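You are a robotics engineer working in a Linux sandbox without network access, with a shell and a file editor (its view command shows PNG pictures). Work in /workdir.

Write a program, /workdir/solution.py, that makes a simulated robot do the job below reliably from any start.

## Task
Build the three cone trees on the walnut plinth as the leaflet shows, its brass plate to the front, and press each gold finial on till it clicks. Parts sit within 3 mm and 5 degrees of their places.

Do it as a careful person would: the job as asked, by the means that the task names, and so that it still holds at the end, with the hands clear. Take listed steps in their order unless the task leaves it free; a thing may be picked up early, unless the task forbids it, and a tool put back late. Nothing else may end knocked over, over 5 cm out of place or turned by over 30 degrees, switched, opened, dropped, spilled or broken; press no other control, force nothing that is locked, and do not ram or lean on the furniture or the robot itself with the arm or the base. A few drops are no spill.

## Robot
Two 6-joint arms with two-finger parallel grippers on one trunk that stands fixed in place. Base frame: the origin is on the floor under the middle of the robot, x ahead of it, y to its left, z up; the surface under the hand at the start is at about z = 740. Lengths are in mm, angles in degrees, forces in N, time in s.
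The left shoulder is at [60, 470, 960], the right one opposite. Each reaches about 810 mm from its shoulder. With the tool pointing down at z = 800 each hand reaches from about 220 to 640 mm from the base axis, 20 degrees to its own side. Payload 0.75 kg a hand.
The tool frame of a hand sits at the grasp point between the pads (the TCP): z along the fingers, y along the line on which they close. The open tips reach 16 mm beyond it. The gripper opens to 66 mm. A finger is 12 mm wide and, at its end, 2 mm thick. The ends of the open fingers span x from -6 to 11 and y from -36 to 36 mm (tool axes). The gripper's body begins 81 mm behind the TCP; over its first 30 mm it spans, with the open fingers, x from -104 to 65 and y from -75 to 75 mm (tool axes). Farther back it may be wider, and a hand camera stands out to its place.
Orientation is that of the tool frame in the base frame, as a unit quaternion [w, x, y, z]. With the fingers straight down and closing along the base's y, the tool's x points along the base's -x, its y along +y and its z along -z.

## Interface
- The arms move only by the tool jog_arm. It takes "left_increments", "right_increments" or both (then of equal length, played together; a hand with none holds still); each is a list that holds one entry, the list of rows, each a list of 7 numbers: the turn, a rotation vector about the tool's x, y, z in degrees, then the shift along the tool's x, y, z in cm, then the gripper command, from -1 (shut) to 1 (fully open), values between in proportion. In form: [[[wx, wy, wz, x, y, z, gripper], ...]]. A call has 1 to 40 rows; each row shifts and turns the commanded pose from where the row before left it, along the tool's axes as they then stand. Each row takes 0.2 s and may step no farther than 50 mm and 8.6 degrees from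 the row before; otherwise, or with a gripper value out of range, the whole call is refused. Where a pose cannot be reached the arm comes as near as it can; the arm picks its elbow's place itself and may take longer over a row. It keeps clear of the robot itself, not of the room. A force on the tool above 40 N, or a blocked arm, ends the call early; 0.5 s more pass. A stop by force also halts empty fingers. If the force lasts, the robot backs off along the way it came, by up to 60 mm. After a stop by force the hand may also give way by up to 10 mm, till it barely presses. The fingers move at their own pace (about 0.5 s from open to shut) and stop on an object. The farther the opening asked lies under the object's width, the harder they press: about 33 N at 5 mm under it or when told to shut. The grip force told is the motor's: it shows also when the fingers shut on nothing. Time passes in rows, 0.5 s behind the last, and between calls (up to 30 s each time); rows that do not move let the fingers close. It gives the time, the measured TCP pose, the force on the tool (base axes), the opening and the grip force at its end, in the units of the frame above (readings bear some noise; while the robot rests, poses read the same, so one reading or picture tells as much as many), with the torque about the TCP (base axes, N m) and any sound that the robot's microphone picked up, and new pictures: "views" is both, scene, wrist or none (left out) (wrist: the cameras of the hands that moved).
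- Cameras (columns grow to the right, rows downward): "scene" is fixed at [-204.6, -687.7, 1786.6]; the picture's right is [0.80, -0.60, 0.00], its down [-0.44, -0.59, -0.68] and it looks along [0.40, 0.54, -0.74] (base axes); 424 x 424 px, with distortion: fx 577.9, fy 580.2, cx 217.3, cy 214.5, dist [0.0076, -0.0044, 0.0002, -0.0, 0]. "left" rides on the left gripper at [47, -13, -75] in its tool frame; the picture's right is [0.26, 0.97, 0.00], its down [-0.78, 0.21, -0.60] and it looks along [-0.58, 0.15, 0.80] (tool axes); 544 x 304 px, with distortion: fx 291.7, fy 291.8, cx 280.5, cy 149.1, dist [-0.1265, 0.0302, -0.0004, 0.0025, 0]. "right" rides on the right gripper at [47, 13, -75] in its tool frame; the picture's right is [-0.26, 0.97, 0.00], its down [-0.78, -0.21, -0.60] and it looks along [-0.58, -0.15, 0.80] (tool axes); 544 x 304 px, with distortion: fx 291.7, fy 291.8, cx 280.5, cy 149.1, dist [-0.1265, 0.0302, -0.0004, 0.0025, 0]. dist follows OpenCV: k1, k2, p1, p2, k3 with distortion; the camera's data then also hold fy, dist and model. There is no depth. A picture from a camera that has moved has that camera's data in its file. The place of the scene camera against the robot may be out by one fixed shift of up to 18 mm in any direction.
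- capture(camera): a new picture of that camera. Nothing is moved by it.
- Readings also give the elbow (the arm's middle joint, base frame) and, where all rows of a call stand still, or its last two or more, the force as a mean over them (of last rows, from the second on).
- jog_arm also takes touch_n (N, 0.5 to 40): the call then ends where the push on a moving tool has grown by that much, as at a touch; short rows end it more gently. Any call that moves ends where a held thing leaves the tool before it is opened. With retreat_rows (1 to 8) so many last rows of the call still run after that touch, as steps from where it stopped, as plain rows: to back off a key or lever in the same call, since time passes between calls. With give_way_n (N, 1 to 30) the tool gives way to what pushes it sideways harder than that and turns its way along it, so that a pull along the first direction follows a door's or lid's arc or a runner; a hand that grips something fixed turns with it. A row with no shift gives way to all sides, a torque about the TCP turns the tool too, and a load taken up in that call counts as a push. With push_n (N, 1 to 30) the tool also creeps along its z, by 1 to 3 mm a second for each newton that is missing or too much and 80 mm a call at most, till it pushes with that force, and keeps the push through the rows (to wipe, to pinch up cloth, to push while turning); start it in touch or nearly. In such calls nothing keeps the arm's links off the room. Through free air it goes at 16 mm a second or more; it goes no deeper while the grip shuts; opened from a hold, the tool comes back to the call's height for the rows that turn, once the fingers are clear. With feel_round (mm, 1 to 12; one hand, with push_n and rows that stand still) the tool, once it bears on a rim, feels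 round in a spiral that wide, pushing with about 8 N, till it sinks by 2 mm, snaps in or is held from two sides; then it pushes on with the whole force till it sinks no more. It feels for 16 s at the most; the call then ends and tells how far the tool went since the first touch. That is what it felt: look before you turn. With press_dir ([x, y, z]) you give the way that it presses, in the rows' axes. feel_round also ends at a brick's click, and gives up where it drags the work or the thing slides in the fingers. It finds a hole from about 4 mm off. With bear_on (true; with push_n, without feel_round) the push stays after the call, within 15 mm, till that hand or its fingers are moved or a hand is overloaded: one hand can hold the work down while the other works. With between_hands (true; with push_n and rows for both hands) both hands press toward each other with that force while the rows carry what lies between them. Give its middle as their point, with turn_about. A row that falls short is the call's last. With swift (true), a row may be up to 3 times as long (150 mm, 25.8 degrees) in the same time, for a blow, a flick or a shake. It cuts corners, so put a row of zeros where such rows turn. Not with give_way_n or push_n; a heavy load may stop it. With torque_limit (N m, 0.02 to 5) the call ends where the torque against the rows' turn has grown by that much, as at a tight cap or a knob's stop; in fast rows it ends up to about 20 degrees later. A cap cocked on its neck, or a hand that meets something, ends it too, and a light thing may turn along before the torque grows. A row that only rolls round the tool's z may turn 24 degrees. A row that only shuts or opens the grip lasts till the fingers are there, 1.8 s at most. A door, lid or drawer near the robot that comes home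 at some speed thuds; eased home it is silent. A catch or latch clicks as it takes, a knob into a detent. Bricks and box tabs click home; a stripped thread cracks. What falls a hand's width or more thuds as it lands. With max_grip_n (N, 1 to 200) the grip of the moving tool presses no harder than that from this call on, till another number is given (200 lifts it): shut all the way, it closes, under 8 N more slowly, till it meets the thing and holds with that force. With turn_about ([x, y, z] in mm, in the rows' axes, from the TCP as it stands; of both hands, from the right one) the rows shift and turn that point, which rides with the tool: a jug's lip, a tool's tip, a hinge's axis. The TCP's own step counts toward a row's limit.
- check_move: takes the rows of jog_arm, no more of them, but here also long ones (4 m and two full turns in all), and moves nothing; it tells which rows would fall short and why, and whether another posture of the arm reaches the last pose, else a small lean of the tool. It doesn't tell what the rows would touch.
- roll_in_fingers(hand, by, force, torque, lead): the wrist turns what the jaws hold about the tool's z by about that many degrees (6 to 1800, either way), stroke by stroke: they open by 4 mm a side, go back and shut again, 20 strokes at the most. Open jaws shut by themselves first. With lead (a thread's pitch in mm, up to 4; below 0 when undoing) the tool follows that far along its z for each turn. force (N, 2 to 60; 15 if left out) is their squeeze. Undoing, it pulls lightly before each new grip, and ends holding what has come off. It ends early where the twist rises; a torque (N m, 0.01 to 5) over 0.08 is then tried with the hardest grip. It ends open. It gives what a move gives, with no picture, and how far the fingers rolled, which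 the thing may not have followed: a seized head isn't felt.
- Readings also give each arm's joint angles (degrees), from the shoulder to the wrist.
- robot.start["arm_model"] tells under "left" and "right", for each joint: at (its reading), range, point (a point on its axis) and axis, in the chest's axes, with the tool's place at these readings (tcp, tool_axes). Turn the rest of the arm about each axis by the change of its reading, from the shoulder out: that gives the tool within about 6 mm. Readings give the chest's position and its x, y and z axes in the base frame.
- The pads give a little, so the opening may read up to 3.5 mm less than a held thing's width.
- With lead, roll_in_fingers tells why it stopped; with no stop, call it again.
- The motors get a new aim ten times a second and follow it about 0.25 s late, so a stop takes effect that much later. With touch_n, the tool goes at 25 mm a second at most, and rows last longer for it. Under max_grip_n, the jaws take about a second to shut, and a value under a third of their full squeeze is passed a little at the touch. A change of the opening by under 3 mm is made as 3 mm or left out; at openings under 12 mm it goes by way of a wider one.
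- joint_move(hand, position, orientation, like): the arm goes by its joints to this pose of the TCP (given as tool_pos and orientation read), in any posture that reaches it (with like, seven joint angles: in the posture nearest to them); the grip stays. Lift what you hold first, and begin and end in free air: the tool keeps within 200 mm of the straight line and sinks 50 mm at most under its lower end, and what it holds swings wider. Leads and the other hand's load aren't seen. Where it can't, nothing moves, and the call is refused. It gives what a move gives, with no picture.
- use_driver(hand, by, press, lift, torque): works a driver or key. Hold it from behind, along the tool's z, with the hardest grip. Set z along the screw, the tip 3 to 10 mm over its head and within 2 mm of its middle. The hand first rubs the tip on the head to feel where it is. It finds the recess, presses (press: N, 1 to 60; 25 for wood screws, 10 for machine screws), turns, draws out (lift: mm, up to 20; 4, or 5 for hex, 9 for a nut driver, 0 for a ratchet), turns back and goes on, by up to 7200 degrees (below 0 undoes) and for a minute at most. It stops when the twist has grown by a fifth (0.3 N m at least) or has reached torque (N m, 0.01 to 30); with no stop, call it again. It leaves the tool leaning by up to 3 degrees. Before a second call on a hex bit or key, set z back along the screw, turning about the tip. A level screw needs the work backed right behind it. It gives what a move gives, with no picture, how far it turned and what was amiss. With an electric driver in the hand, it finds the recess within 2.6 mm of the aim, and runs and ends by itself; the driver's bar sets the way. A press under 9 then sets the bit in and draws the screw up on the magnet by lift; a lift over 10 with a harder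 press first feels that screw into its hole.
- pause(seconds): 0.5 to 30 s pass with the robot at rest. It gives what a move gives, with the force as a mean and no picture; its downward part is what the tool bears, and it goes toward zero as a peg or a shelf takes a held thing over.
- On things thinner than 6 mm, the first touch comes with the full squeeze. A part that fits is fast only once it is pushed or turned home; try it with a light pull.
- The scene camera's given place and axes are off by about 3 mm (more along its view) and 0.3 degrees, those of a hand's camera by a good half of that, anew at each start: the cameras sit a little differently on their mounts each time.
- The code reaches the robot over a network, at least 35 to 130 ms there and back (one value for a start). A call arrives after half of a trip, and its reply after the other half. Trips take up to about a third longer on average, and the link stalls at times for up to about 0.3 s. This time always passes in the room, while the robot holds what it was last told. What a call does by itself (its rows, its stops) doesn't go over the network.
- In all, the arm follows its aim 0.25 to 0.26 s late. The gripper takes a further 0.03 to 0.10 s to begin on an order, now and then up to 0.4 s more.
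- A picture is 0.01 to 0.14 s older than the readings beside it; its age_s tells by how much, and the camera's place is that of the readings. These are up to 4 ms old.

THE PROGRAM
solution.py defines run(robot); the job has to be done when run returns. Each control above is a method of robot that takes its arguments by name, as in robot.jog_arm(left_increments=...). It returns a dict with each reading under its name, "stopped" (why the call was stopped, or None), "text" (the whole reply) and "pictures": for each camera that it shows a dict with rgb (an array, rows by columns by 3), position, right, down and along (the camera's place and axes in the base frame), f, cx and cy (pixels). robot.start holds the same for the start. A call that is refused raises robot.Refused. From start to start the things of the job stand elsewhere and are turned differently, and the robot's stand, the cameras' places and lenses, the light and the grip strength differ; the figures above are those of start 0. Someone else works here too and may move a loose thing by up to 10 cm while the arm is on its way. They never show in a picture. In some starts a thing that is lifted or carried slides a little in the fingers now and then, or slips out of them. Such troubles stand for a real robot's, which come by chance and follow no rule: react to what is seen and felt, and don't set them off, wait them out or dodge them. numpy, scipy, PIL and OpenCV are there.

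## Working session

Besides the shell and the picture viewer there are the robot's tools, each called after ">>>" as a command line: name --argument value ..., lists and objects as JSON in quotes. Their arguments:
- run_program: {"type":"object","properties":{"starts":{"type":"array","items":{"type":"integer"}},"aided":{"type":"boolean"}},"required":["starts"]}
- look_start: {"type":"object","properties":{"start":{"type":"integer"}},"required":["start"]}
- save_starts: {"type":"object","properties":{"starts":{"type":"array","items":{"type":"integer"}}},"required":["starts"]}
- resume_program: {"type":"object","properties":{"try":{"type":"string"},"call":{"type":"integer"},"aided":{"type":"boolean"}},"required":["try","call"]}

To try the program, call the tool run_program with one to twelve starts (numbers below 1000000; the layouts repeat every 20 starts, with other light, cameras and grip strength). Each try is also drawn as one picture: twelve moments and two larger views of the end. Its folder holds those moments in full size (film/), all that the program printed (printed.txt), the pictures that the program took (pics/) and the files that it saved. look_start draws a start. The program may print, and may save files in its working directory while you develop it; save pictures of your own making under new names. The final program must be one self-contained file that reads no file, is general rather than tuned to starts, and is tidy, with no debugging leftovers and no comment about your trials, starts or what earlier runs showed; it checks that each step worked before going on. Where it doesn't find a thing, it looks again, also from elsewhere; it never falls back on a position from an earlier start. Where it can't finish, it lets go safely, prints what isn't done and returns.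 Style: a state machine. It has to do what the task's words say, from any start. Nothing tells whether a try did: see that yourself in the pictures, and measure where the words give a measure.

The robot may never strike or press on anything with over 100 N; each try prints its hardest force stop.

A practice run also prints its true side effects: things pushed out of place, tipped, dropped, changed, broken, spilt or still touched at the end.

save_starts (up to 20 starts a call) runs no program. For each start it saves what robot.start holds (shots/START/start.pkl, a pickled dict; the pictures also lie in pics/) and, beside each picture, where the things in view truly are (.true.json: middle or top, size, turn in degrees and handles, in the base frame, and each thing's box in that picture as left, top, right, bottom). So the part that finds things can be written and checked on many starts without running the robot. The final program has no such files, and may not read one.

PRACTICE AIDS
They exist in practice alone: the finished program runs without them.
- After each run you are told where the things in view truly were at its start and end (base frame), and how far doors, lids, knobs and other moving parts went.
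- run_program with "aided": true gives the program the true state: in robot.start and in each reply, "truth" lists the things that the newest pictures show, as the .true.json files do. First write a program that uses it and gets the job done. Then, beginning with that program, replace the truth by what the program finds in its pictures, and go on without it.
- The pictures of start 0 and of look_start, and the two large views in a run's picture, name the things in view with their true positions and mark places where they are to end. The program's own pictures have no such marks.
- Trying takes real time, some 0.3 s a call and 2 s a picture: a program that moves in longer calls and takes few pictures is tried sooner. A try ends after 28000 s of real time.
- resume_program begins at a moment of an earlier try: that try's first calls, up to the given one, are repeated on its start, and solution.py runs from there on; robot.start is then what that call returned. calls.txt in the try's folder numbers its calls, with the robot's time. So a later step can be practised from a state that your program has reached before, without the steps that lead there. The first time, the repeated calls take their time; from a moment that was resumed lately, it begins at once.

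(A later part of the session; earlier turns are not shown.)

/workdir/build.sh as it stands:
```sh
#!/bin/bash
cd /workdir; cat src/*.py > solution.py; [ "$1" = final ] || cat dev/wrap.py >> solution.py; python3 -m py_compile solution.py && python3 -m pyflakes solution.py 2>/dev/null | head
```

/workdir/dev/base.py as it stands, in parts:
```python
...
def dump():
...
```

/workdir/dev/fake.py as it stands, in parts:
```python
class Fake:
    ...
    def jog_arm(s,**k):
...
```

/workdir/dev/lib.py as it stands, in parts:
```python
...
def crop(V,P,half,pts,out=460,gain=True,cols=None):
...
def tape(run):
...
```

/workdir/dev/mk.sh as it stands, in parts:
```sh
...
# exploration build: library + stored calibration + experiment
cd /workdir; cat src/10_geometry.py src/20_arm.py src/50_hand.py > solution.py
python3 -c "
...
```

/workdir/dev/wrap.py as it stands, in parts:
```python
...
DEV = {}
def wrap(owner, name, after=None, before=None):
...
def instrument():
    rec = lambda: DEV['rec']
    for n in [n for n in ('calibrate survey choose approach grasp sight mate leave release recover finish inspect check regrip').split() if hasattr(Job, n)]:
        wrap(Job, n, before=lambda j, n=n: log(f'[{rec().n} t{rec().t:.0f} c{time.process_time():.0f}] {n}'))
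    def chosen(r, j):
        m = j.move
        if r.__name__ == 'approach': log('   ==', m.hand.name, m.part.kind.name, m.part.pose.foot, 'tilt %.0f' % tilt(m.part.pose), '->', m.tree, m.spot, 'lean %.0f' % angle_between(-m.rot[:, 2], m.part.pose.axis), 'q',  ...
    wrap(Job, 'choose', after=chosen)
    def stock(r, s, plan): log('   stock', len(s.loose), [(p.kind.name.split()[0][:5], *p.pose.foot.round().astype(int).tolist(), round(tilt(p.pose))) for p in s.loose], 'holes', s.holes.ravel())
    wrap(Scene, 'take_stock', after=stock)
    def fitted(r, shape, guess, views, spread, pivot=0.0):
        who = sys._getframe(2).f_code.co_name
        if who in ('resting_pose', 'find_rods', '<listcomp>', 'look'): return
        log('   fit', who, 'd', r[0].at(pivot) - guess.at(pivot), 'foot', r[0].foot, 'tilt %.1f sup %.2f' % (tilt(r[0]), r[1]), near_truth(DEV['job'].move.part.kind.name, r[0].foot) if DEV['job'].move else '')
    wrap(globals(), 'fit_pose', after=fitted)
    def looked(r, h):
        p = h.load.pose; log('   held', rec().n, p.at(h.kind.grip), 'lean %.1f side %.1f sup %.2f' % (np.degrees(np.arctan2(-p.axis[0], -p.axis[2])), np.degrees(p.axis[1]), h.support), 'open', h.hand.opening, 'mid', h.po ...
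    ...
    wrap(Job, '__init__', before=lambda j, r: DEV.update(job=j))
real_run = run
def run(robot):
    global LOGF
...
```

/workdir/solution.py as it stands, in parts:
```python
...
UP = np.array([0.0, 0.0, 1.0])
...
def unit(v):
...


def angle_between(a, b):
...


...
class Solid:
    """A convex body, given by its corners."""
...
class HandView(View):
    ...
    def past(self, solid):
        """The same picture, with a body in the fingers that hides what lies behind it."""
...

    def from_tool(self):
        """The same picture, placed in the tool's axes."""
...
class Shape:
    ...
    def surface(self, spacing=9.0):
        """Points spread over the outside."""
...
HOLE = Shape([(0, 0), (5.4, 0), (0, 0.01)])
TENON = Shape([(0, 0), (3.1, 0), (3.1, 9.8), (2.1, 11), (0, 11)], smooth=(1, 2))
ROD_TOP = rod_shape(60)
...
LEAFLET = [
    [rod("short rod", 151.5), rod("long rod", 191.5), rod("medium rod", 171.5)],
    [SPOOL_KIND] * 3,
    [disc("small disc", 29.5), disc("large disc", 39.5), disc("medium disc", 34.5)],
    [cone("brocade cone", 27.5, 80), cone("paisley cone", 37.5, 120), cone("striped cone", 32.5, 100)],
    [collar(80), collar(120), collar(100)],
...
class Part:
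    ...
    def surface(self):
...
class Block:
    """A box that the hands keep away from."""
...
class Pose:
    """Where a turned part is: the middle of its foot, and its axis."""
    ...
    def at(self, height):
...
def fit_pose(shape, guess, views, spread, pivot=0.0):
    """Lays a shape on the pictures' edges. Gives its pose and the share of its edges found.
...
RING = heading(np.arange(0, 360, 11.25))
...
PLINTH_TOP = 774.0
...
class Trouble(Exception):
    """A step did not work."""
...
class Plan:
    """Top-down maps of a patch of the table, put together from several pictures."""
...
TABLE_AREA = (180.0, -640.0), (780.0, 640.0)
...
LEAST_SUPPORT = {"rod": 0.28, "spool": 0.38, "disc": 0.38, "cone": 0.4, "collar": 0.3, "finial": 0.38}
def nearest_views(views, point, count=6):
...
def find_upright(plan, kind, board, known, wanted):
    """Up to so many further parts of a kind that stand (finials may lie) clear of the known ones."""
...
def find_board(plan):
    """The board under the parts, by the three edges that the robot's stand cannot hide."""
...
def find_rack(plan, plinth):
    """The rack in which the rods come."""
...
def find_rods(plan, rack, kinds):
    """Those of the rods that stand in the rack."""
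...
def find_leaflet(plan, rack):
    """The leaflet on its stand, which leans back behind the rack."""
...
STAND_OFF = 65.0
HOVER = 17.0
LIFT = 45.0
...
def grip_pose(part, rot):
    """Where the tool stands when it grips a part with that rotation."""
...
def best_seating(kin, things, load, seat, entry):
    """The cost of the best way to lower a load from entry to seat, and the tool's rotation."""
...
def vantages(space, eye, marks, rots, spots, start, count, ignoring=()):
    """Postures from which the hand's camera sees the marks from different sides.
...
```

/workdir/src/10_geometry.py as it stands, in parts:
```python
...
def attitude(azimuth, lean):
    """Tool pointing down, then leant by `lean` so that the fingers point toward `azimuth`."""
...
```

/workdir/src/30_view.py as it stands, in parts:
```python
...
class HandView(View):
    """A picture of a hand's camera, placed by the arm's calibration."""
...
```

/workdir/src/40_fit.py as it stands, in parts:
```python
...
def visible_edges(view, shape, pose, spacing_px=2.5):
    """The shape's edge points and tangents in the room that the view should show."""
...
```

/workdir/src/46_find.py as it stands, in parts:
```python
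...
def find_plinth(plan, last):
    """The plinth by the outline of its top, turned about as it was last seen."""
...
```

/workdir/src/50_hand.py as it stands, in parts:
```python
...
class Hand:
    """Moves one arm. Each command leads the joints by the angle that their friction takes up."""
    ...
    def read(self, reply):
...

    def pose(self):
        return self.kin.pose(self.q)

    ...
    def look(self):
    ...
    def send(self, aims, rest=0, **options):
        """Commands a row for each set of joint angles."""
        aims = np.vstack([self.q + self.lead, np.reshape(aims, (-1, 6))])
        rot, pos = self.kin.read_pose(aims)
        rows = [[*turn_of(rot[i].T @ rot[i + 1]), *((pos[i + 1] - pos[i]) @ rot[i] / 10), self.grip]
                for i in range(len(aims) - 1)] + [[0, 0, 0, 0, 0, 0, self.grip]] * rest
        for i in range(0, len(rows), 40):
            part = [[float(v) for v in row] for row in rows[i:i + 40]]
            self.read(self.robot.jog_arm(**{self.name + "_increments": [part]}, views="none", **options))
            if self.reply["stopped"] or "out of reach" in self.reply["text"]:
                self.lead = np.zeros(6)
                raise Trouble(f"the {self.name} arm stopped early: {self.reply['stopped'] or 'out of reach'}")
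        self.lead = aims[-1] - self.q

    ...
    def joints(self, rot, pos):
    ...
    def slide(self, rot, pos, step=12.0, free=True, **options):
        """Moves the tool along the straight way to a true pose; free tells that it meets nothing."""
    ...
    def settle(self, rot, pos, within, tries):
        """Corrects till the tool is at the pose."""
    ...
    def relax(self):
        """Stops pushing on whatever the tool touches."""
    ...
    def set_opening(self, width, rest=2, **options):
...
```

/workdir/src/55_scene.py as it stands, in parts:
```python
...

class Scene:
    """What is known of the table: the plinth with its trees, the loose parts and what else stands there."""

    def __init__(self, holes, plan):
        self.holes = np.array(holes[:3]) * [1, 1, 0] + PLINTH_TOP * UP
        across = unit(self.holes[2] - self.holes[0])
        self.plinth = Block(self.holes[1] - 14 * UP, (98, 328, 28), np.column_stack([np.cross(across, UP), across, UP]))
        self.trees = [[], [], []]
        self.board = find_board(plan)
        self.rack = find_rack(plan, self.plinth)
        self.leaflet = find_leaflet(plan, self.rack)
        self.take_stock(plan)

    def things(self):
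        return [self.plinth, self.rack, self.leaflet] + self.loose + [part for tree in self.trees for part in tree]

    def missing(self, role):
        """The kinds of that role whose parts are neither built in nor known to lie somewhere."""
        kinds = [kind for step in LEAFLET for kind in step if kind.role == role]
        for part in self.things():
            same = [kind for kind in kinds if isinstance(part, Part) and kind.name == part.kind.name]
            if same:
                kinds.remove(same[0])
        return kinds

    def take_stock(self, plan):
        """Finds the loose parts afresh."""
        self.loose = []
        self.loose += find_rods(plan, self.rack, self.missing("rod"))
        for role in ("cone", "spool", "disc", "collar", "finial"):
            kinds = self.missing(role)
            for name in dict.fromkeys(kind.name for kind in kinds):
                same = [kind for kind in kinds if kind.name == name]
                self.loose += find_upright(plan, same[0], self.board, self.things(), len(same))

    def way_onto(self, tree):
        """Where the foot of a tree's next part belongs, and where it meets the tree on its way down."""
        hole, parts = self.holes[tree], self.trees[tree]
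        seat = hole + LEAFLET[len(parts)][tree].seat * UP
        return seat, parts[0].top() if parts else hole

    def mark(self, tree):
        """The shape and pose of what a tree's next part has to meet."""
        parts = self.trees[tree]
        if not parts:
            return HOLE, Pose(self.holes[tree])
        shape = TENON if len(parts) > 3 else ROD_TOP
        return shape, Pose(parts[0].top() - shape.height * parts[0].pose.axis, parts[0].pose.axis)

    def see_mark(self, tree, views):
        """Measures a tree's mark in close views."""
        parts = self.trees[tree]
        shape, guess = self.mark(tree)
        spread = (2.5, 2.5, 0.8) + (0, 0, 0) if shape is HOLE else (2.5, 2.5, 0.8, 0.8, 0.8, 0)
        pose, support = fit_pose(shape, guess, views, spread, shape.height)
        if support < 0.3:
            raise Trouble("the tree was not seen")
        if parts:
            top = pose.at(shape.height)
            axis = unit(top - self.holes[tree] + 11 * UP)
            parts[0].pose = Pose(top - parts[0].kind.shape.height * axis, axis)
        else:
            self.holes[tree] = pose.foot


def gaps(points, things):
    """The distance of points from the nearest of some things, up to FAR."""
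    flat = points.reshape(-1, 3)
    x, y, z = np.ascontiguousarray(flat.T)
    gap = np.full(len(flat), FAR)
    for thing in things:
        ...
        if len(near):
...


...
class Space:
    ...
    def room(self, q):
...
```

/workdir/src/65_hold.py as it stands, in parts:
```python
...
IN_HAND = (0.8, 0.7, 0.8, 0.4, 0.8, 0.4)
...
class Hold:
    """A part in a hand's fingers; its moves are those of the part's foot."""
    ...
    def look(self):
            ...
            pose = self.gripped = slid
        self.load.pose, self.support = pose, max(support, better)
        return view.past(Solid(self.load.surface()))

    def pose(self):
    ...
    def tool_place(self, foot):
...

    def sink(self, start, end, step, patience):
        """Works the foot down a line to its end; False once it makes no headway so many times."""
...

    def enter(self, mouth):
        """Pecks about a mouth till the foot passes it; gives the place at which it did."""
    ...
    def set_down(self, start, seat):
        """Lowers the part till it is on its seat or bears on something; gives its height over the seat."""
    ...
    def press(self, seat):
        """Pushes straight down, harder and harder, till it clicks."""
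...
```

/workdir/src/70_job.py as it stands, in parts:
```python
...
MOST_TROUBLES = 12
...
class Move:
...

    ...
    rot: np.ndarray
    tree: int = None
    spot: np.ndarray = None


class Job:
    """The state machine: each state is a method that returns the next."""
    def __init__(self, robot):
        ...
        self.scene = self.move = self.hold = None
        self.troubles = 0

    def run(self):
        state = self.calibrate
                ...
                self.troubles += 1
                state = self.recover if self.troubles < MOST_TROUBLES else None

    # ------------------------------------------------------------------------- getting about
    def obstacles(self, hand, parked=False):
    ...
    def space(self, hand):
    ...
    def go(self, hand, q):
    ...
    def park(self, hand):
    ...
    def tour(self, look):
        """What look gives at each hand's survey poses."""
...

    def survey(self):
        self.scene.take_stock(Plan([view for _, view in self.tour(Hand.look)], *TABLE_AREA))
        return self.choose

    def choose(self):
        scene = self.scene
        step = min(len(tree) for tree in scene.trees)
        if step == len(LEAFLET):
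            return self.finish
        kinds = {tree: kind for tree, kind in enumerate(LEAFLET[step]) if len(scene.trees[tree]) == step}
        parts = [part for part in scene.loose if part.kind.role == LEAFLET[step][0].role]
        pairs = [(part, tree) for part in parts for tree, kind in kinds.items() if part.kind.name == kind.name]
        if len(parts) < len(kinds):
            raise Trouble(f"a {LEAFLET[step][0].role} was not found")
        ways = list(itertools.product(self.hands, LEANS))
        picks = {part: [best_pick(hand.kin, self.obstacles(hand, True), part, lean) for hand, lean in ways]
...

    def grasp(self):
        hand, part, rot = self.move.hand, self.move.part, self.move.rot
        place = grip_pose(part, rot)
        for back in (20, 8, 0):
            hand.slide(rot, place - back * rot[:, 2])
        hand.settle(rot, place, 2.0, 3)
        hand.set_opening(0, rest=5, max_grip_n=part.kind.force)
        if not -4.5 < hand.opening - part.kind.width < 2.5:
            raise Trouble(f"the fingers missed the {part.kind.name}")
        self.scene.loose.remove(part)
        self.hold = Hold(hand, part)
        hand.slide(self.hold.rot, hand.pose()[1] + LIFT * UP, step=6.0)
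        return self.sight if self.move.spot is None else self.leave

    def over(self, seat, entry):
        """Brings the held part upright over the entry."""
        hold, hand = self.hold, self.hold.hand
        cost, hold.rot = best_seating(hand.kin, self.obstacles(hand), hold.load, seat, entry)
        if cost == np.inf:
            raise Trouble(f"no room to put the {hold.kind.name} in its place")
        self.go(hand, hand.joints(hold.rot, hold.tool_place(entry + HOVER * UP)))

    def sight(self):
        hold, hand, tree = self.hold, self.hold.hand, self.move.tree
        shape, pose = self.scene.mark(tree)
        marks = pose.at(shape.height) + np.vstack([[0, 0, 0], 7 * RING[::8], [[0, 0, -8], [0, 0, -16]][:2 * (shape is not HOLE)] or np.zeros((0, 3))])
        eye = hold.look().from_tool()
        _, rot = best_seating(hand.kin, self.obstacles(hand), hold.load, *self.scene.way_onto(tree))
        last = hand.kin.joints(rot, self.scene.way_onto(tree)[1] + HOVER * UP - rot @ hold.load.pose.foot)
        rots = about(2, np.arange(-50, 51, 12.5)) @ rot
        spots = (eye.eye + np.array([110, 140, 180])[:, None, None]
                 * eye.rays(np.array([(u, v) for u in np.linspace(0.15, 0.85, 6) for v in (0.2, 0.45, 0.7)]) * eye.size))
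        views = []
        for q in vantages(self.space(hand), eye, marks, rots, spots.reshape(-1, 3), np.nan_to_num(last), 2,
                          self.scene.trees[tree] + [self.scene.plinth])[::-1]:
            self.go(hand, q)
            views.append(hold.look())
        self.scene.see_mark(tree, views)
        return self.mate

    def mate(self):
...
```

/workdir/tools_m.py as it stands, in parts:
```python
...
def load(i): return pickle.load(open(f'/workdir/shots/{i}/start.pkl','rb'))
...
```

```bash
cd /workdir && python3 - <<'E'
def sub(path, old, new):
    s=open(path).read(); assert s.count(old)==1,(path,old[:40],s.count(old)); open(path,'w').write(s.replace(old,new))
s=open('src/55_scene.py').read()
i,j=s.index('class Scene'),s.index('def gaps')
s=s[:i]+'''class Scene:
    """What is known of the table: the plinth with its trees, the loose parts and what else stands there."""

    def __init__(self, holes, plan):
        self.trees = [[], [], []]
        self.place_plinth(np.array(holes[:3]) * [1, 1, 0] + PLINTH_TOP * UP)
        self.take_stock(plan)

    def place_plinth(self, holes):
        self.holes, across = holes, unit(holes[2] - holes[0])
        self.plinth = Block(holes[1] - 14 * UP, (98, 328, 28), np.column_stack([np.cross(across, UP), across, UP]))
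        for hole, parts in zip(holes, self.trees):
            for part in parts:
                part.pose = Pose(hole + part.kind.seat * UP)

    def things(self):
        return [self.plinth, self.rack, self.leaflet] + self.loose + [part for tree in self.trees for part in tree]

    def missing(self, role, held=None):
        """The kinds of that role whose parts are not held, built in or known to lie somewhere."""
        kinds = [kind for step in LEAFLET for kind in step if kind.role == role]
        for part in self.things() + [held]:
            same = [kind for kind in kinds if isinstance(part, Part) and kind.name == part.kind.name]
            if same:
                kinds.remove(same[0])
        return kinds

    def take_stock(self, plan, held=None):
        """Finds the loose parts afresh."""
        self.board = find_board(plan)
        self.rack = find_rack(plan, self.plinth)
        self.leaflet = find_leaflet(plan, self.rack)
        self.loose = []
        self.loose += find_rods(plan, self.rack, self.missing("rod", held))
        for role in ("cone", "spool", "disc", "collar", "finial"):
            kinds = self.missing(role, held)
            for name in dict.fromkeys(kind.name for kind in kinds):
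                same = [kind for kind in kinds if kind.name == name]
                self.loose += find_upright(plan, same[0], self.board, self.things(), len(same))

    def follow_plinth(self, plan):
        holes = find_plinth(plan, self.plinth)
        if np.abs(holes - self.holes).max() > 3.5:
            self.place_plinth(holes)

    def way_onto(self, tree):
        """Where the foot of a tree's next part belongs, and where it meets the tree on its way down."""
        hole, parts = self.holes[tree], self.trees[tree]
        seat = hole + LEAFLET[len(parts)][tree].seat * UP
        return seat, parts[0].top() if parts else hole

    def mark(self, tree):
        """The shape and pose of what a tree's next part has to meet."""
        parts = self.trees[tree]
        if not parts:
            return HOLE, Pose(self.holes[tree])
        shape = TENON if len(parts) > 3 else ROD_TOP
        return shape, Pose(parts[0].top() - shape.height * parts[0].pose.axis, parts[0].pose.axis)

    def see_mark(self, tree, views):
        """Measures a tree's mark in close views."""
        parts = self.trees[tree]
        shape, guess = self.mark(tree)
        spread = (2.5, 2.5, 0.8) + ((0, 0, 0) if shape is HOLE else (0.8, 0.8, 0))
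        pose, support = fit_pose(shape, guess, views, spread, shape.height)
        if support < 0.3:
            raise Trouble("the tree was not seen")
        if parts:
            top = pose.at(shape.height)
            axis = unit(top - self.holes[tree] + 11 * UP)
            parts[0].pose = Pose(top - parts[0].kind.shape.height * axis, axis)
        else:
            self.holes[tree] = pose.foot

    def see_seated(self, tree, kind, views):
        """The part of that kind, if the pictures show it in its place on a tree."""
        seat = self.holes[tree] + kind.seat * UP
        spread, pivot = ((0.7, 0.7, 1, 1, 1, 0), 11) if kind.role == "rod" else ((2, 2, 2, 2, 2, 0), kind.grip)
        pose, support = fit_pose(kind.shape, Pose(seat), views, spread, pivot)
        if support > LEAST_SUPPORT[kind.role] and pose.foot[2] < seat[2] + 4 and angle_between(pose.axis, UP) < 7:
            return Part(kind, pose)
        return None


'''+s[j:]
open('src/55_scene.py','w').write(s)

sub('src/50_hand.py','''            self.read(self.robot.jog_arm(**{self.name + "_increments": [part]}, views="none", **options))
''','''            try:
                self.read(self.robot.jog_arm(**{self.name + "_increments": [part]}, views="none", **options))
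            except self.robot.Refused as refusal:
                raise Trouble(f"a move was refused: {refusal}") from refusal
''')
sub('src/65_hold.py','''    def pose(self):
''','''    def firm(self):
        """Whether the fingers' opening tells that the part is between them."""
        return -4.5 < self.hand.opening - self.kind.width < 2.5

    def pose(self):
''')
sub('src/65_hold.py','''    def sink(self,''','''    def rise(self, height):
        """Draws the part straight up till its foot is at that height."""
        foot = self.pose().foot
        for z in np.linspace(foot[2], height, max(int((height - foot[2]) / 10), 0) + 2)[1:]:
            self.move(foot * [1, 1, 0] + z * UP, step=5.0)

    def sink(self,''')

s=open('src/70_job.py').read()
s=s.replace('''    tree: int = None
    spot: np.ndarray = None
''','''    tree: int = None
    spot: np.ndarray = None
    failures: int = 0
''')
s=s.replace('''        self.troubles = 0
''','''        self.troubles = 0
        self.rng = np.random.default_rng(0)
''')
s=s.replace('''                state = self.recover if self.troubles < MOST_TROUBLES else None
''','''                state = self.recover if self.troubles <= MOST_TROUBLES + 3 else None
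''')
s=s.replace('''    def survey(self):
        self.scene.take_stock(Plan([view for _, view in self.tour(Hand.look)], *TABLE_AREA))
        return self.choose
''','''    def survey(self):
        scene, hold = self.scene, self.hold
        views = [view for _, view in self.tour(lambda hand: hold.look() if hold and hold.hand is hand else hand.look())]
        plan = Plan(views, *TABLE_AREA)
        scene.follow_plinth(plan)
        step = min(len(parts) for parts in scene.trees)
        for tree, parts in enumerate(scene.trees):
            if len(parts) == step < len(LEAFLET) and not hold:
                kind = LEAFLET[step][tree]
                middle = scene.holes[tree] + (kind.seat + kind.shape.height / 2) * UP
                part = scene.see_seated(tree, kind, nearest_views(views, middle))
                parts += [part] if part else []
        scene.take_stock(plan, hold and hold.load)
        return self.carry if hold else self.choose
''')
i=s.index('    def grasp(self):')
s=s[:i]+'''    def grasp(self):
        hand, part, rot = self.move.hand, self.move.part, self.move.rot
        place = grip_pose(part, rot)
        for back in (20, 8, 0):
            hand.slide(rot, place - back * rot[:, 2])
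        hand.settle(rot, place, 2.0, 3)
        hand.set_opening(0, rest=5, max_grip_n=part.kind.force)
        hold = Hold(hand, part)
        if not hold.firm():
            raise Trouble(f"the fingers missed the {part.kind.name}")
        self.scene.loose.remove(part)
        self.hold = hold
        if part.kind.role == "rod":
            hold.rise(hold.pose().foot[2] + LIFT)
        else:
            hold.move(hold.pose().foot + LIFT * UP, step=8.0)
        return self.carry

    def carry(self):
        self.hold.look()
        if not self.hold.firm():
            raise Trouble(f"the {self.hold.kind.name} has slipped")
        return self.sight if self.move.spot is None else self.leave

    def hover(self, seat, entry):
        """The posture in which the held part hangs upright over the entry."""
        hold, hand = self.hold, self.hold.hand
        cost, hold.rot = best_seating(hand.kin, self.obstacles(hand), hold.load, seat, entry)
        if cost == np.inf:
            raise Trouble(f"no room to put the {hold.kind.name} in its place")
        return hand.joints(hold.rot, hold.tool_place(entry + HOVER * UP))

    def sight(self):
        scene, hold, hand, tree = self.scene, self.hold, self.hold.hand, self.move.tree
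        seat, entry = scene.way_onto(tree)
        marks = entry + np.vstack([[0, 0, 0], 7 * RING[::8]] + [[0, 0, -8], [0, 0, -12]] * bool(scene.trees[tree]))
        views = []
        for q in vantages(self.space(hand), hold.view.from_tool(), marks, self.hover(seat, entry),
                          scene.trees[tree] + [scene.plinth], self.rng):
            self.go(hand, q)
            views.append(hold.look())
        if views:
            scene.see_mark(tree, views)
        return self.mate

    def mate(self):
        hold, tree = self.hold, self.move.tree
        seat, entry = self.scene.way_onto(tree)
        self.go(hold.hand, self.hover(seat, entry))
        hold.look()
        role = hold.kind.role
        if role in ("cone", "collar"):
            start = entry + 5 * UP
            hold.move(start)
        else:
            start = hold.enter(entry)
        if role in ("spool", "disc"):
            start = hold.enter(entry - 12.3 * UP)
        if role == "finial":
            if not hold.press(start):
                raise Trouble("the finial did not click")
        elif hold.set_down(start, seat) > (12 if role == "rod" else 4):
            raise Trouble(f"the {hold.kind.name} did not go all the way down")
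        return self.release

    def leave(self):
        hold, spot = self.hold, self.move.spot
        entry = spot + (25 if hold.kind.role == "rod" else 0) * UP
        self.go(hold.hand, self.hover(spot, entry))
        hold.look()
        hold.set_down(hold.enter(entry) if hold.kind.role == "rod" else entry + HOVER * UP, spot)
        return self.release

    def release(self):
        hold, hand, tree = self.hold, self.hold.hand, self.move.tree
        foot = hold.pose().foot
        hand.relax()
        hand.set_opening(hold.kind.opening, rest=3)
        self.hold = None
        rot, pos = hand.pose()
        hand.slide(rot, pos - STAND_OFF * rot[:, 2], rest=1)
        if tree is None:
            self.scene.loose.append(Part(hold.kind, Pose(foot)))
            return self.choose
        part = self.scene.see_seated(tree, hold.kind, [hand.look()])
        if part is None:
            raise Trouble(f"the {hold.kind.name} is not in its place")
        self.scene.trees[tree].append(part)
        return self.choose

    def back_off(self, hand):
        """Takes a hand straight out of where it works: up if it holds a part, else open and backward."""
        hand.send([], rest=3)
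        if self.hold and not self.hold.firm():
            self.hold = None
        if self.hold is None:
            hand.set_opening(self.move.part.kind.opening, rest=3)
        if self.space(hand).room(hand.q[None])[0] > 12:
            return
        rot, pos = hand.pose()
        if self.hold is None:
            hand.slide(rot, pos - STAND_OFF * rot[:, 2])
        else:
            self.hold.rot = rot
            entry = self.move.spot + 25 * UP if self.move.tree is None else self.scene.way_onto(self.move.tree)[1]
            self.hold.rise(max(entry[2] + HOVER, self.hold.pose().foot[2]))

    def recover(self):
        move, last = self.move, self.troubles > MOST_TROUBLES
        if move:
            self.back_off(move.hand)
            move.failures += 1
        if self.hold and (last or move.failures > 2):
            move.tree, move.spot = None, move.part.pose.foot
            return self.leave
        if last:
            return self.finish
        if self.hold and move.failures == 1:
            return self.carry
        return self.survey if self.scene else self.calibrate

    def finish(self):
        for hand in self.hands:
            self.park(hand)


def run(robot):
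    Job(robot).run()
'''
open('src/70_job.py','w').write(s)
sub('src/65_hold.py','''        self.load.pose, self.support = pose, max(support, better)
        return view.past(Solid(self.load.surface()))''','''        self.load.pose, self.support = pose, max(support, better)
        self.view = view.past(Solid(self.load.surface()))
        return self.view''')

# dev wrapper: state snapshots and resume
s=open('dev/wrap.py').read()
s=s.replace("'calibrate survey choose approach grasp sight mate leave release recover finish inspect check regrip'","'calibrate survey choose approach grasp carry sight mate leave release recover finish inspect check regrip'")
s=s.replace("    wrap(Job, 'choose', after=chosen)\n","    wrap(Job, 'choose', after=chosen, before=lambda j: open('state_%d.pkl' % rec().n, 'wb').write(freeze(j)))\n")
s=s.replace("real_run = run\n",'''import io, base64, zlib
def freeze(job):
    class P(pickle.Pickler):
        def persistent_id(s, o):
            if o is DEV['rec']: return ('robot',)
            if isinstance(o, Kind): return ('kind',) + next((i, k) for i, st in enumerate(LEAFLET) for k, x in enumerate(st) if x is o)
            if isinstance(o, type) and o.__name__ in ('Job Hand Kinematics Scene Block Part Pose Move').split(): return ('cls', o.__name__)
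            if isinstance(o, dict) and 'text' in o: return ('none',)
    f = io.BytesIO(); d = {k: v for k, v in job.__dict__.items() if k not in ('move', 'hold')}; P(f).dump(d); return f.getvalue()
def thaw(data):
    class U(pickle.Unpickler):
        def persistent_load(s, p):
            return {'robot': lambda: DEV['rec'], 'kind': lambda: LEAFLET[p[1]][p[2]], 'cls': lambda: globals()[p[1]], 'none': lambda: None}[p[0]]()
    return U(io.BytesIO(data)).load()
RESUME = None
def real_run(robot):
    job = Job(robot)
    if RESUME:
        job.__dict__.update(thaw(zlib.decompress(base64.b64decode(RESUME[1])))); robot.n = RESUME[0]
        for h in job.hands: h.read(robot.start)
        job.calibrate = job.choose
    job.run()
''')
s=s.replace("if who in ('resting_pose', 'find_rods', '<listcomp>', 'look'): return","if who in ('resting_pose', 'find_rods', '<listcomp>', 'look', 'lying_pose', 'find_fallen'): return")
open('dev/wrap.py','w').write(s)
open('resume.sh','w').write('''#!/bin/bash
# resume.sh RUN CALL : builds a solution.py that goes on from that run's state at that call
cd /workdir; ./build.sh
python3 -c "
import glob,zlib,base64
d=open(glob.glob('runs/$1*/state_$2.pkl')[0],'rb').read()
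open('solution.py','a').write('RESUME = ($2, %r)\\n'%base64.b64encode(zlib.compress(d)))"
''')
E
chmod +x resume.sh; ./build.sh
```

```text
(no output)
```

>>> run_program --starts '[23,27,29]' --aided true

```text
start 23: the program ran to its end; ended at 314 s after 213 calls; force stops 0; side effects: none; picture: runs/022_start23/film.png
truly, at the start (base frame, mm): medium rod middle [590.0, -80.0, 832.0], turned -90.0 degrees; wooden spool middle [598.0, 172.0, 763.0], turned 2.0 degrees; medium disc middle [340.0, 235.0, 756.0], turned -90.0 degrees; striped tree cone middle [455.0, -265.0, 796.0], turned -90.0 degrees; daisy collar middle [555.0, 360.0, 756.0], turned -90.0 degrees; long rod middle [590.0, 60.0, 842.0], turned -90.0 degrees; wooden spool middle [373.0, 168.0, 763.0], turned 89.0 degrees; large disc middle [606.0, 250.0, 756.0], turned 75.0 degrees; paisley tree cone middle [578.0, -285.0, 806.0], turned 120.0 degrees; daisy collar middle [466.0, 390.0, 756.0], turned -45.0 degrees; short rod middle [590.0, -10.0, 822.0], turned -90.0 degrees; wooden spool middle [504.0, 193.0, 763.0], turned 157.0 degrees; small disc middle [473.0, 267.0, 756.0], turned -73.0 degrees; brocade tree cone middle [364.0, -281.0, 786.0], turned -2.0 degrees; daisy collar middle [369.0, 333.0, 756.0], turned -2.0 degrees; gold finial middle [545.0, -380.0, 761.0], turned -90.0 degrees
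truly, at the end (base frame, mm): medium rod middle [452.0, 95.0, 838.0], turned -70.0 degrees; wooden spool middle [546.0, 128.0, 763.0], turned 3.0 degrees; medium disc middle [338.0, 235.0, 756.0], turned -90.0 degrees; striped tree cone middle [453.0, -265.0, 796.0], turned -90.0 degrees; daisy collar middle [553.0, 360.0, 756.0], turned -90.0 degrees; long rod middle [453.0, -10.0, 848.0], turned -86.0 degrees; wooden spool middle [371.0, 168.0, 763.0], turned 89.0 degrees; paisley tree cone middle [576.0, -285.0, 806.0], turned 120.0 degrees; daisy collar middle [464.0, 390.0, 756.0], turned -45.0 degrees; short rod middle [453.0, -115.0, 828.0], turned -180.0 degrees; wooden spool middle [502.0, 193.0, 763.0], turned 157.0 degrees; small disc middle [471.0, 267.0, 756.0], turned -73.0 degrees; brocade tree cone middle [362.0, -281.0, 786.0], turned -2.0 degrees; daisy collar middle [367.0, 333.0, 756.0], turned -2.0 degrees; gold finial middle [544.0, -380.0, 761.0], turned -90.0 degrees; gold finial middle [474.0, -374.0, 757.0], turned 31.0 degrees
trouble: the spool is no longer where it was
n.py", line 1890, in run
    try: real_run(DEV['rec'])
         ~~~~~~~~^^^^^^^^^^^^
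  File "solution.py", line 1886, in real_run
    job.run()
    ~~~~~~~^^
  File "solution.py", line 1537, in run
    state = state()
  File "solution.py", line 1821, in w
    r = fn(*a, **k)
  File "solution.py", line 1601, in survey
    scene.take_stock(plan, hold and hold.load)
    ~~~~~~~~~~~~~~~~^^^^^^^^^^^^^^^^^^^^^^^^^^
  File "solution.py", line 1822, in w
    if after: after(r, *a, **k)
              ~~~~~^^^^^^^^^^^^
TypeError: instrument.<locals>.stock() takes 3 positional arguments but 4 were given

built [1, 1, 1] calls 213 cpu 29

start 27: the program ran to its end; ended at 429 s after 317 calls; force stops 0; side effects: none; picture: runs/022_start27/film.png
truly, at the start (base frame, mm): wooden spool middle [557.0, 168.0, 760.0], turned -27.0 degrees; medium disc middle [270.0, 322.0, 756.0], turned 79.0 degrees; striped tree cone middle [355.0, -165.0, 796.0], turned -90.0 degrees; daisy collar middle [378.0, 545.0, 755.0], turned -165.0 degrees; long rod middle [490.0, 160.0, 842.0], turned -90.0 degrees; wooden spool middle [554.0, 96.0, 761.0], turned -54.0 degrees; large disc middle [502.0, 327.0, 756.0], turned -106.0 degrees; paisley tree cone middle [475.0, -165.0, 806.0], turned -20.0 degrees; daisy collar middle [494.0, 434.0, 756.0], turned 91.0 degrees; wooden spool middle [437.0, 59.0, 763.0], turned 1.0 degrees; small disc middle [377.0, 365.0, 756.0], turned -161.0 degrees; brocade tree cone middle [265.0, -161.0, 786.0], turned 126.0 degrees; daisy collar middle [255.0, 460.0, 756.0], turned -90.0 degrees; gold finial middle [432.0, -293.0, 757.0], turned 51.0 degrees; gold finial middle [355.0, -280.0, 761.0], turned -90.0 degrees; gold finial middle [265.0, -280.0, 761.0], turned -90.0 degrees
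truly, at the end (base frame, mm): medium rod middle [355.0, 192.0, 838.0], turned 143.0 degrees; wooden spool middle [355.0, 192.0, 791.0], turned 7.0 degrees; medium disc middle [270.0, 322.0, 756.0], turned 79.0 degrees; striped tree cone middle [355.0, -165.0, 796.0], turned -90.0 degrees; daisy collar middle [378.0, 545.0, 755.0], turned -165.0 degrees; long rod middle [354.0, 88.0, 848.0], turned -103.0 degrees; wooden spool middle [354.0, 87.0, 791.0], turned -7.0 degrees; large disc middle [502.0, 327.0, 756.0], turned -106.0 degrees; paisley tree cone middle [475.0, -165.0, 806.0], turned -20.0 degrees; daisy collar middle [494.0, 434.0, 756.0], turned 91.0 degrees; short rod middle [354.0, -17.0, 828.0], turned -120.0 degrees; wooden spool middle [452.0, -15.0, 763.0], turned -1.0 degrees; small disc middle [377.0, 365.0, 756.0], turned -161.0 degrees; brocade tree cone middle [265.0, -161.0, 786.0], turned 126.0 degrees; daisy collar middle [255.0, 460.0, 756.0], turned -90.0 degrees; gold finial middle [432.0, -292.0, 757.0], turned 51.0 degrees
trouble: the spool is no longer where it was
n.py", line 1890, in run
    try: real_run(DEV['rec'])
         ~~~~~~~~^^^^^^^^^^^^
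  File "solution.py", line 1886, in real_run
    job.run()
    ~~~~~~~^^
  File "solution.py", line 1537, in run
    state = state()
  File "solution.py", line 1821, in w
    r = fn(*a, **k)
  File "solution.py", line 1601, in survey
    scene.take_stock(plan, hold and hold.load)
    ~~~~~~~~~~~~~~~~^^^^^^^^^^^^^^^^^^^^^^^^^^
  File "solution.py", line 1822, in w
    if after: after(r, *a, **k)
              ~~~~~^^^^^^^^^^^^
TypeError: instrument.<locals>.stock() takes 3 positional arguments but 4 were given

built [1, 2, 2] calls 317 cpu 34

start 29: the program ran to its end; ended at 659 s after 512 calls; force stops 0; side effects: none; picture: runs/022_start29/film.png
truly, at the start (base frame, mm): medium rod middle [540.0, 20.0, 832.0], turned -90.0 degrees; wooden spool middle [317.0, 225.0, 763.0], turned 140.0 degrees; medium disc middle [290.0, 335.0, 756.0], turned -90.0 degrees; striped tree cone middle [385.0, -176.0, 796.0], turned -1.0 degrees; daisy collar middle [554.0, 523.0, 756.0], turned -172.0 degrees; long rod middle [540.0, 160.0, 842.0], turned -90.0 degrees; wooden spool middle [544.0, 247.0, 763.0], turned 28.0 degrees; large disc middle [512.0, 408.0, 756.0], turned 12.0 degrees; paisley tree cone middle [525.0, -165.0, 806.0], turned -20.0 degrees; daisy collar middle [374.0, 436.0, 756.0], turned -179.0 degrees; short rod middle [540.0, 90.0, 822.0], turned -90.0 degrees; wooden spool middle [301.0, -76.0, 763.0], turned 168.0 degrees; small disc middle [399.0, 349.0, 756.0], turned -157.0 degrees; brocade tree cone middle [290.0, -165.0, 786.0], turned 50.0 degrees; daisy collar middle [451.0, 527.0, 756.0], turned 172.0 degrees; gold finial middle [495.0, -280.0, 761.0], turned -90.0 degrees
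truly, at the end (base frame, mm): medium rod middle [405.0, 197.0, 838.0], turned -123.0 degrees; medium disc middle [405.0, 197.0, 818.0], turned -49.0 degrees; striped tree cone middle [385.0, -176.0, 796.0], turned -1.0 degrees; daisy collar middle [553.0, 524.0, 756.0], turned -172.0 degrees; wooden spool middle [404.0, 196.0, 791.0], turned 8.0 degrees; large disc middle [402.0, 90.0, 818.0], turned 99.0 degrees; paisley tree cone middle [525.0, -164.0, 806.0], turned -20.0 degrees; daisy collar middle [373.0, 436.0, 756.0], turned -179.0 degrees; brocade tree cone middle [291.0, -165.0, 786.0], turned 50.0 degrees; daisy collar middle [450.0, 528.0, 756.0], turned 172.0 degrees; gold finial middle [495.0, -279.0, 761.0], turned -90.0 degrees; gold finial middle [405.0, -280.0, 761.0], turned -90.0 degrees; gold finial middle [315.0, -280.0, 761.0], turned -90.0 degrees
trouble: the fingers missed the brocade cone
n.py", line 1890, in run
    try: real_run(DEV['rec'])
         ~~~~~~~~^^^^^^^^^^^^
  File "solution.py", line 1886, in real_run
    job.run()
    ~~~~~~~^^
  File "solution.py", line 1537, in run
    state = state()
  File "solution.py", line 1821, in w
    r = fn(*a, **k)
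  File "solution.py", line 1601, in survey
    scene.take_stock(plan, hold and hold.load)
    ~~~~~~~~~~~~~~~~^^^^^^^^^^^^^^^^^^^^^^^^^^
  File "solution.py", line 1822, in w
    if after: after(r, *a, **k)
              ~~~~~^^^^^^^^^^^^
TypeError: instrument.<locals>.stock() takes 3 positional arguments but 4 were given

built [3, 3, 3] calls 512 cpu 37
```

```bash
cd /workdir; sed -i 's/def stock(r, s, plan): /def stock(r, s, plan, held=None): /' dev/wrap.py; grep -v "go \(left\|right\)" runs/022_start29/log.txt | sed -n '/== .*disc/,$p' | cut -c1-230 | head -110
```

```text
   == left large disc [511.3 410.3 746.3] tilt 0 -> 1 None lean 35 q [  -6.9   40.8   93.9   41.7   57.9 -121.8]
[311 t390 c21] approach
   fit approach d [ 0.1 -2.2 -1. ] foot [511.4 408.1 745.3] tilt 0.2 sup 0.52 T[511.0, 409.0, 756.0] 0
[315 t403 c21] grasp
   grip [4.9 0.  8.4] lean 35.5 open 19.5 y off -0.9
[320 t410 c21] carry
   held 321 [4.2 1.  9.1] lean 34.9 side 0.1 sup 0.28 open 19.5 mid [511.7 406.7 792.8] T[511.0, 409.0, 794.0] 1
[321 t410 c21] sight
   held 323 [5.  1.  7.6] lean 35.4 side 0.2 sup 0.41 open 19.5 mid [434.5 149.6 955.2] T[432.0, 149.0, 956.0] 12
   held 325 [4.4 1.  8.8] lean 35.0 side 0.0 sup 0.23 open 19.5 mid [342.3  96.2 904.5] T[339.0, 95.0, 906.0] 23
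   fit see_mark d [-0.   0.4  0.1] foot [405.1  92.7 885.1] tilt 0.4 sup 0.54 T[339.0, 95.0, 906.0] 23
[325 t417 c21] mate
   held 327 [4.6 0.9 8.3] lean 35.3 side 0.1 sup 0.31 open 19.5 mid [406.5  95.7 967.7] T[402.0, 94.0, 968.0] 1
      sink 331 True 790:(-2.3 -0.4 -7.4) 953:(0.9 1.4 -4.7) 950:(-0.2 1.2 -3.1) 948:(-1.1 0.5 -3.6) 941:(0.0 0.9 -2.2)
      sink 336 True 941:(-0.9 0.7 -2.2) 938:(-0.3 -0.7 0.3) 935:(-0.6 1.1 -0.0) 933:(0.5 -0.3 -0.0) 930:(0.5 1.2 -1.8)
      sink 350 True 920:(-0.7 1.8 -2.7) 912:(-0.1 0.7 -3.6) 904:(0.2 1.0 -2.9) 896:(0.4 1.0 -3.2) 888:(-0.5 0.3 -3.1) 880:(0.4 -0.1 -3.8) 872:(0.2 0.2 -2.8) 864:(-0.3 1.0 -3.6) 856:(-0.5 -0.9 -2.6) 848:(-0.6 -0.2 -2.8) 840:(0.2 -0
      sink 352 True 813:(0.4 0.9 -1.7) 810:(0.7 -0.2 -1.9)
[352 t442 c22] release
   fit see_seated d [ 1.1 -0.6 -0.9] foot [405.8  91.  807.2] tilt 0.0 sup 0.47 T[402.0, 90.0, 818.0] 0
[356 t446 c22] choose
   == left small disc [398.6 350.7 746.4] tilt 0 -> 0 None lean 35 q [   2.9   33.7  109.3   35.7   59.9 -140. ]
[356 t446 c22] approach
   fit approach d [-0.8 -1.5 -0.1] foot [397.8 349.2 746.3] tilt 0.1 sup 0.58 T[398.0, 349.0, 756.0] 0
[360 t455 c22] grasp
   grip [2.5 0.  6.7] lean 35.2 open 20.8 y off -0.3
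[365 t462 c23] carry
   held 366 [2.8 0.5 6.5] lean 35.3 side -0.1 sup 0.42 open 20.8 mid [398.6 348.8 798. ] T[399.0, 349.0, 798.0] 0
[366 t462 c23] sight
   held 368 [2.9 0.5 6.4] lean 35.3 side -0.1 sup 0.45 open 20.8 mid [401.9 -61.2 900.8] T[399.0, -63.0, 900.0] 2
   held 370 [2.9 0.5 6.4] lean 35.2 side -0.1 sup 0.46 open 20.8 mid [354.2 -44.9 907.7] T[352.0, -45.0, 908.0] 1
   fit see_mark d [-0.6 -0.5 -1.3] foot [404.6 -13.  844.2] tilt 0.1 sup 0.57 T[352.0, -45.0, 908.0] 1
[370 t470 c23] mate
   held 372 [3.  0.4 6.3] lean 35.5 side -0.0 sup 0.45 open 20.8 mid [404.7 -10.1 931.5] T[402.0, -11.0, 931.0] 0
      sink 378 True 791:(-0.0 -0.3 -3.3) 912:(1.4 0.9 -2.9) 909:(0.2 0.3 -1.3) 907:(-0.5 0.8 -1.5) 903:(-0.2 1.4 -0.0) 900:(-0.4 -0.2 0.4) 898:(0.1 0.6 1.4)
      sink 385 False 900:(0.3 1.0 -0.1) 897:(0.5 0.9 -0.7) 894:(-1.1 0.5 -1.5) 890:(0.2 -1.1 2.4) 888:(1.9 -1.8 5.0) 887:(2.5 -1.2 5.6) 886:(1.5 -1.2 5.5)
      sink 391 True 895:(0.5 -1.7 2.1) 900:(-0.8 0.6 -3.0) 897:(-0.9 0.3 -2.5) 894:(-0.3 0.7 -1.6) 890:(-1.1 0.2 -0.1) 888:(-0.2 -0.2 -0.3)
      sink 401 True 880:(0.4 -0.6 0.0) 872:(2.6 -2.9 7.0) 871:(0.7 0.1 -1.8) 863:(-0.7 1.5 -2.9) 855:(-1.3 1.2 -2.9) 847:(-0.9 1.0 -1.9) 839:(-0.8 1.4 -3.5) 831:(-0.9 0.5 -2.4) 823:(-0.6 0.6 -2.7) 815:(-0.1 0.8 -3.2)
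      sink 402 True 809:(-0.0 0.1 0.3)
[402 t499 c23] release
   fit see_seated d [ 0.8  1.1 -0.8] foot [406.7 -11.8 808.2] tilt 0.3 sup 0.42 T[403.0, -13.0, 818.0] 0
[406 t504 c23] choose
   == left medium disc [289.5 336.2 746.4] tilt 0 -> 2 None lean 35 q [  10.7   26.1  126.4   32.1   55.7 -152.6]
[406 t504 c24] approach
   fit approach d [-1.6 -1.5 -0.4] foot [287.9 334.7 746. ] tilt 0.1 sup 0.50 T[289.0, 335.0, 756.0] 0
[409 t513 c24] grasp
   grip [3.5 0.  8.8] lean 35.2 open 20.8 y off 0.7
[417 t522 c24] carry
   held 418 [3.2 0.6 8.6] lean 35.4 side -0.2 sup 0.44 open 20.8 mid [287.1 334.8 801.9] T[289.0, 336.0, 802.0] 0
[418 t522 c24] sight
   held 420 [3.3 0.7 8.5] lean 35.1 side -0.1 sup 0.39 open 20.8 mid [358.9 159.5 927.2] T[357.0, 160.0, 927.0] 5
   held 422 [2.9 0.6 9.3] lean 34.9 side 0.0 sup 0.36 open 20.8 mid [445.4 255.5 892.8] T[445.0, 256.0, 894.0] 28
   fit see_mark d [-0.1  0.5  0.8] foot [404.8 196.4 864.2] tilt 0.2 sup 0.51 T[445.0, 256.0, 894.0] 28
[422 t530 c24] mate
   held 424 [3.2 0.7 8.7] lean 35.0 side -0.1 sup 0.42 open 20.8 mid [404.  194.4 952.9] T[403.0, 195.0, 953.0] 0
      sink 429 True 791:(-0.5 -0.2 0.8) 932:(0.1 -0.8 -1.2) 929:(0.1 0.4 -1.7) 927:(0.8 0.2 0.1) 924:(1.3 -0.7 -2.6) 922:(0.5 -0.0 -2.4)
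      sink 434 True 920:(0.3 -0.2 -1.1) 917:(-0.0 -0.6 -0.1) 914:(0.4 -0.9 -0.4) 912:(-0.2 -0.5 -0.7) 909:(-0.1 -0.2 -1.5)
      sink 446 True 900:(-0.2 0.8 -0.9) 892:(0.2 0.7 -1.7) 884:(-0.5 -0.7 -1.6) 876:(-0.5 -0.5 -0.2) 868:(-1.4 -2.2 -1.3) 860:(-0.5 -0.8 -0.2) 852:(-1.9 -0.4 -2.2) 844:(-0.6 0.6 -2.1) 836:(-0.6 0.3 -2.0) 828:(0.3 0.2 -0.7) 820:(-1
      sink 448 True 811:(-0.0 0.4 -0.8) 808:(1.5 -0.2 0.2)
[448 t555 c25] release
   fit see_seated d [ 1.  -1.  -1.4] foot [405.7 195.  807.1] tilt 0.0 sup 0.44 T[405.0, 197.0, 818.0] 0
[452 t559 c25] choose
   == left brocade cone [ 292.1 -163.5  745.8] tilt 0 -> 0 None lean 35 q [70.2 54.7 56.8 -0.2 33.   1.9]
[452 t559 c25] approach
   fit approach d [ 0.6 -1.2  0.2] foot [ 292.6 -165.   746. ] tilt 0.2 sup 0.82 T[290.0, -165.0, 786.0] 0
[455 t567 c26] grasp
   grip [0.7 0.  4.5] lean 34.4 open 34.0 y off 0.1
   TROUBLE 462 the fingers missed the brocade cone
[462 t575 c26] recover
[465 t580 c26] survey
   fit see_seated d [-0.5 -0.8  0.6] foot [403.9 -14.7 812.8] tilt 1.9 sup 0.27 T[385.0, -176.0, 796.0] 0
   fit see_seated d [-0.5  2.1 -2.3] foot [401.7  91.4 809. ] tilt 2.0 sup 0.23 T[385.0, -176.0, 796.0] 0
   fit see_seated d [-1.2  0.5  1.1] foot [403.6 198.  812.7] tilt 1.1 sup 0.22 T[385.0, -176.0, 796.0] 0
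Traceback (most recent call last):
  File "solution.py", line 1890, in run
    try: real_run(DEV['rec'])
         ~~~~~~~~^^^^^^^^^^^^
  File "solution.py", line 1886, in real_run
    job.run()
    ~~~~~~~^^
  File "solution.py", line 1537, in run
    state = state()
  File "solution.py", line 1821, in w
    r = fn(*a, **k)
  File "solution.py", line 1601, in survey
    scene.take_stock(plan, hold and hold.load)
    ~~~~~~~~~~~~~~~~^^^^^^^^^^^^^^^^^^^^^^^^^^
  File "solution.py", line 1822, in w
    if after: after(r, *a, **k)
              ~~~~~^^^^^^^^^^^^
TypeError: instrument.<locals>.stock() takes 3 positional arguments but 4 were given
```

```bash
cd /workdir && ls -l --time-style=full-iso runs/022_start*/ | awk '{print $5,$7,$9}' | grep -v "^ " | head -60; tail -3 runs/022_start29/calls.txt; du -sh runs; df -h /workdir | tail -1
```

```text
4095 00:00:00.000000000 calls.txt
4096 01:11:05.465302235 film
1052218 00:00:00.000000000 film.png
9468 01:10:57.201301886 log.txt
4096 01:10:42.519631629 pics
679 01:10:57.205301887 printed.txt
89551 01:04:33.913734842 solution.py
12124 01:08:49.087566936 state_123.pkl
13084 01:09:48.317298981 state_159.pkl
10186 01:05:49.053288889 state_48.pkl
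11162 01:07:24.497292915 state_85.pkl
33631345 01:10:44.979725219 tape.pkl
6178 00:00:00.000000000 calls.txt
4096 01:13:55.625309412 film
1003775 00:00:00.000000000 film.png
13111 01:13:44.525308944 log.txt
4096 01:13:28.652875737 pics
679 01:13:44.529308944 printed.txt
89551 01:04:33.991530817 solution.py
12124 01:08:16.057950192 state_123.pkl
13084 01:09:28.495800133 state_160.pkl
14046 01:11:00.521302026 state_212.pkl
15007 01:12:31.853305879 state_265.pkl
10186 01:05:55.958174924 state_48.pkl
11162 01:07:06.709292165 state_84.pkl
39997592 01:13:31.709308403 tape.pkl
10078 00:00:00.000000000 calls.txt
4096 01:22:56.941332244 film
991036 00:00:00.000000000 film.png
21877 01:22:41.893331609 log.txt
12288 01:22:28.375515486 pics
679 01:22:41.897331609 printed.txt
89551 01:04:34.381457396 solution.py
12124 01:08:27.248887676 state_119.pkl
13084 01:09:36.301351056 state_152.pkl
14046 01:11:25.481303079 state_206.pkl
15007 01:13:03.247844446 state_252.pkl
15968 01:15:04.273312307 state_311.pkl
16928 01:17:04.659878847 state_356.pkl
17887 01:19:11.221322723 state_406.pkl
18847 01:21:12.545327841 state_452.pkl
10186 01:05:55.631086821 state_48.pkl
11162 01:07:12.769292420 state_84.pkl
52686090 01:22:31.497331171 tape.pkl
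510 654.2 s jog_arm
511 654.3 s capture
512 659.1 s jog_arm
651M	runs
/dev/vda        252G  2.2G   80G   3% /
```

```bash
cd /workdir && cat > dev/rp.py <<'E'
exec(open('/workdir/dev/lib.py').read())
import io
def thaw(path):
    class U(pickle.Unpickler):
        def persistent_load(s, p):
            return {'robot': lambda: None, 'kind': lambda: LEAFLET[p[1]][p[2]], 'cls': lambda: globals()[p[1]], 'none': lambda: None}[p[0]]()
    return U(open(path,'rb')).load()
def state(run,n=None):
    fs=sorted(glob.glob(f'/workdir/runs/{run}*/state_*.pkl'),key=lambda f:int(f.split('_')[-1][:-4]))
    fs=[f for f in fs if n is None or int(f.split('_')[-1][:-4])<=n] or fs[:1]
    return thaw(fs[-1])
def hview(T,S,n):
    name,a,r=T[n]; h=a['camera']; kin=S['hands'][h=='right'].kin
    return HandView(r['pictures'][h],kin,r[h+'_opening'])
def kind_of(name): return next(k for st in LEAFLET for k in st if k.name.startswith(name))
def overlay(V,shape,pose,half=None,out=460,edges=True):
    pts=visible_edges(V,shape,pose,5)[0] if edges else []
    return crop(V,pose.at(shape.height/2),half or max(shape.radius,shape.height/2)*1.3,pts,out)
def save(ims,cols,path='/workdir/tmp/a.png'):
    h=max(i.shape[0] for i in ims); w=max(i.shape[1] for i in ims); rows=(len(ims)+cols-1)//cols
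    S=np.zeros((rows*h,cols*w,3),'u1')
    for k,i in enumerate(ims): S[k//cols*h:k//cols*h+i.shape[0],k%cols*w:k%cols*w+i.shape[1]]=i
    cv2.imwrite(path,S[...,::-1])
E
cat > dev/t22.py <<'E'
exec(open('/workdir/dev/rp.py').read())
T=tape('022_start29'); ims=[]
for n,nm,g in ((321,'large disc',[4.6,0,8.4]),(327,'large disc',[4.6,0,8.4]),(372,'small disc',[2.9,0,6.5])):
    S=state('022_start29',n); V=hview(T,S,n).from_tool(); k=kind_of(nm); ax=UP@attitude(0,35.3)
    p,s=fit_pose(k.shape,Pose(np.array(g)-k.grip*ax,ax),[V],IN_HAND,k.grip); print(p.at(k.grip),s)
    ims+=[overlay(V,k.shape,p,45,520,False),overlay(V,k.shape,p,45,520)]
save([i[110:410] for i in ims],2)
E
python3 dev/t22.py
```

```text
Traceback (most recent call last):
  File "/workdir/dev/t22.py", line 4, in <module>
    S=state('022_start29',n); V=hview(T,S,n).from_tool(); k=kind_of(nm); ax=UP@attitude(0,35.3)
                                ~~~~~^^^^^^^
  File "<string>", line 14, in hview
KeyError: 'left_opening'
```

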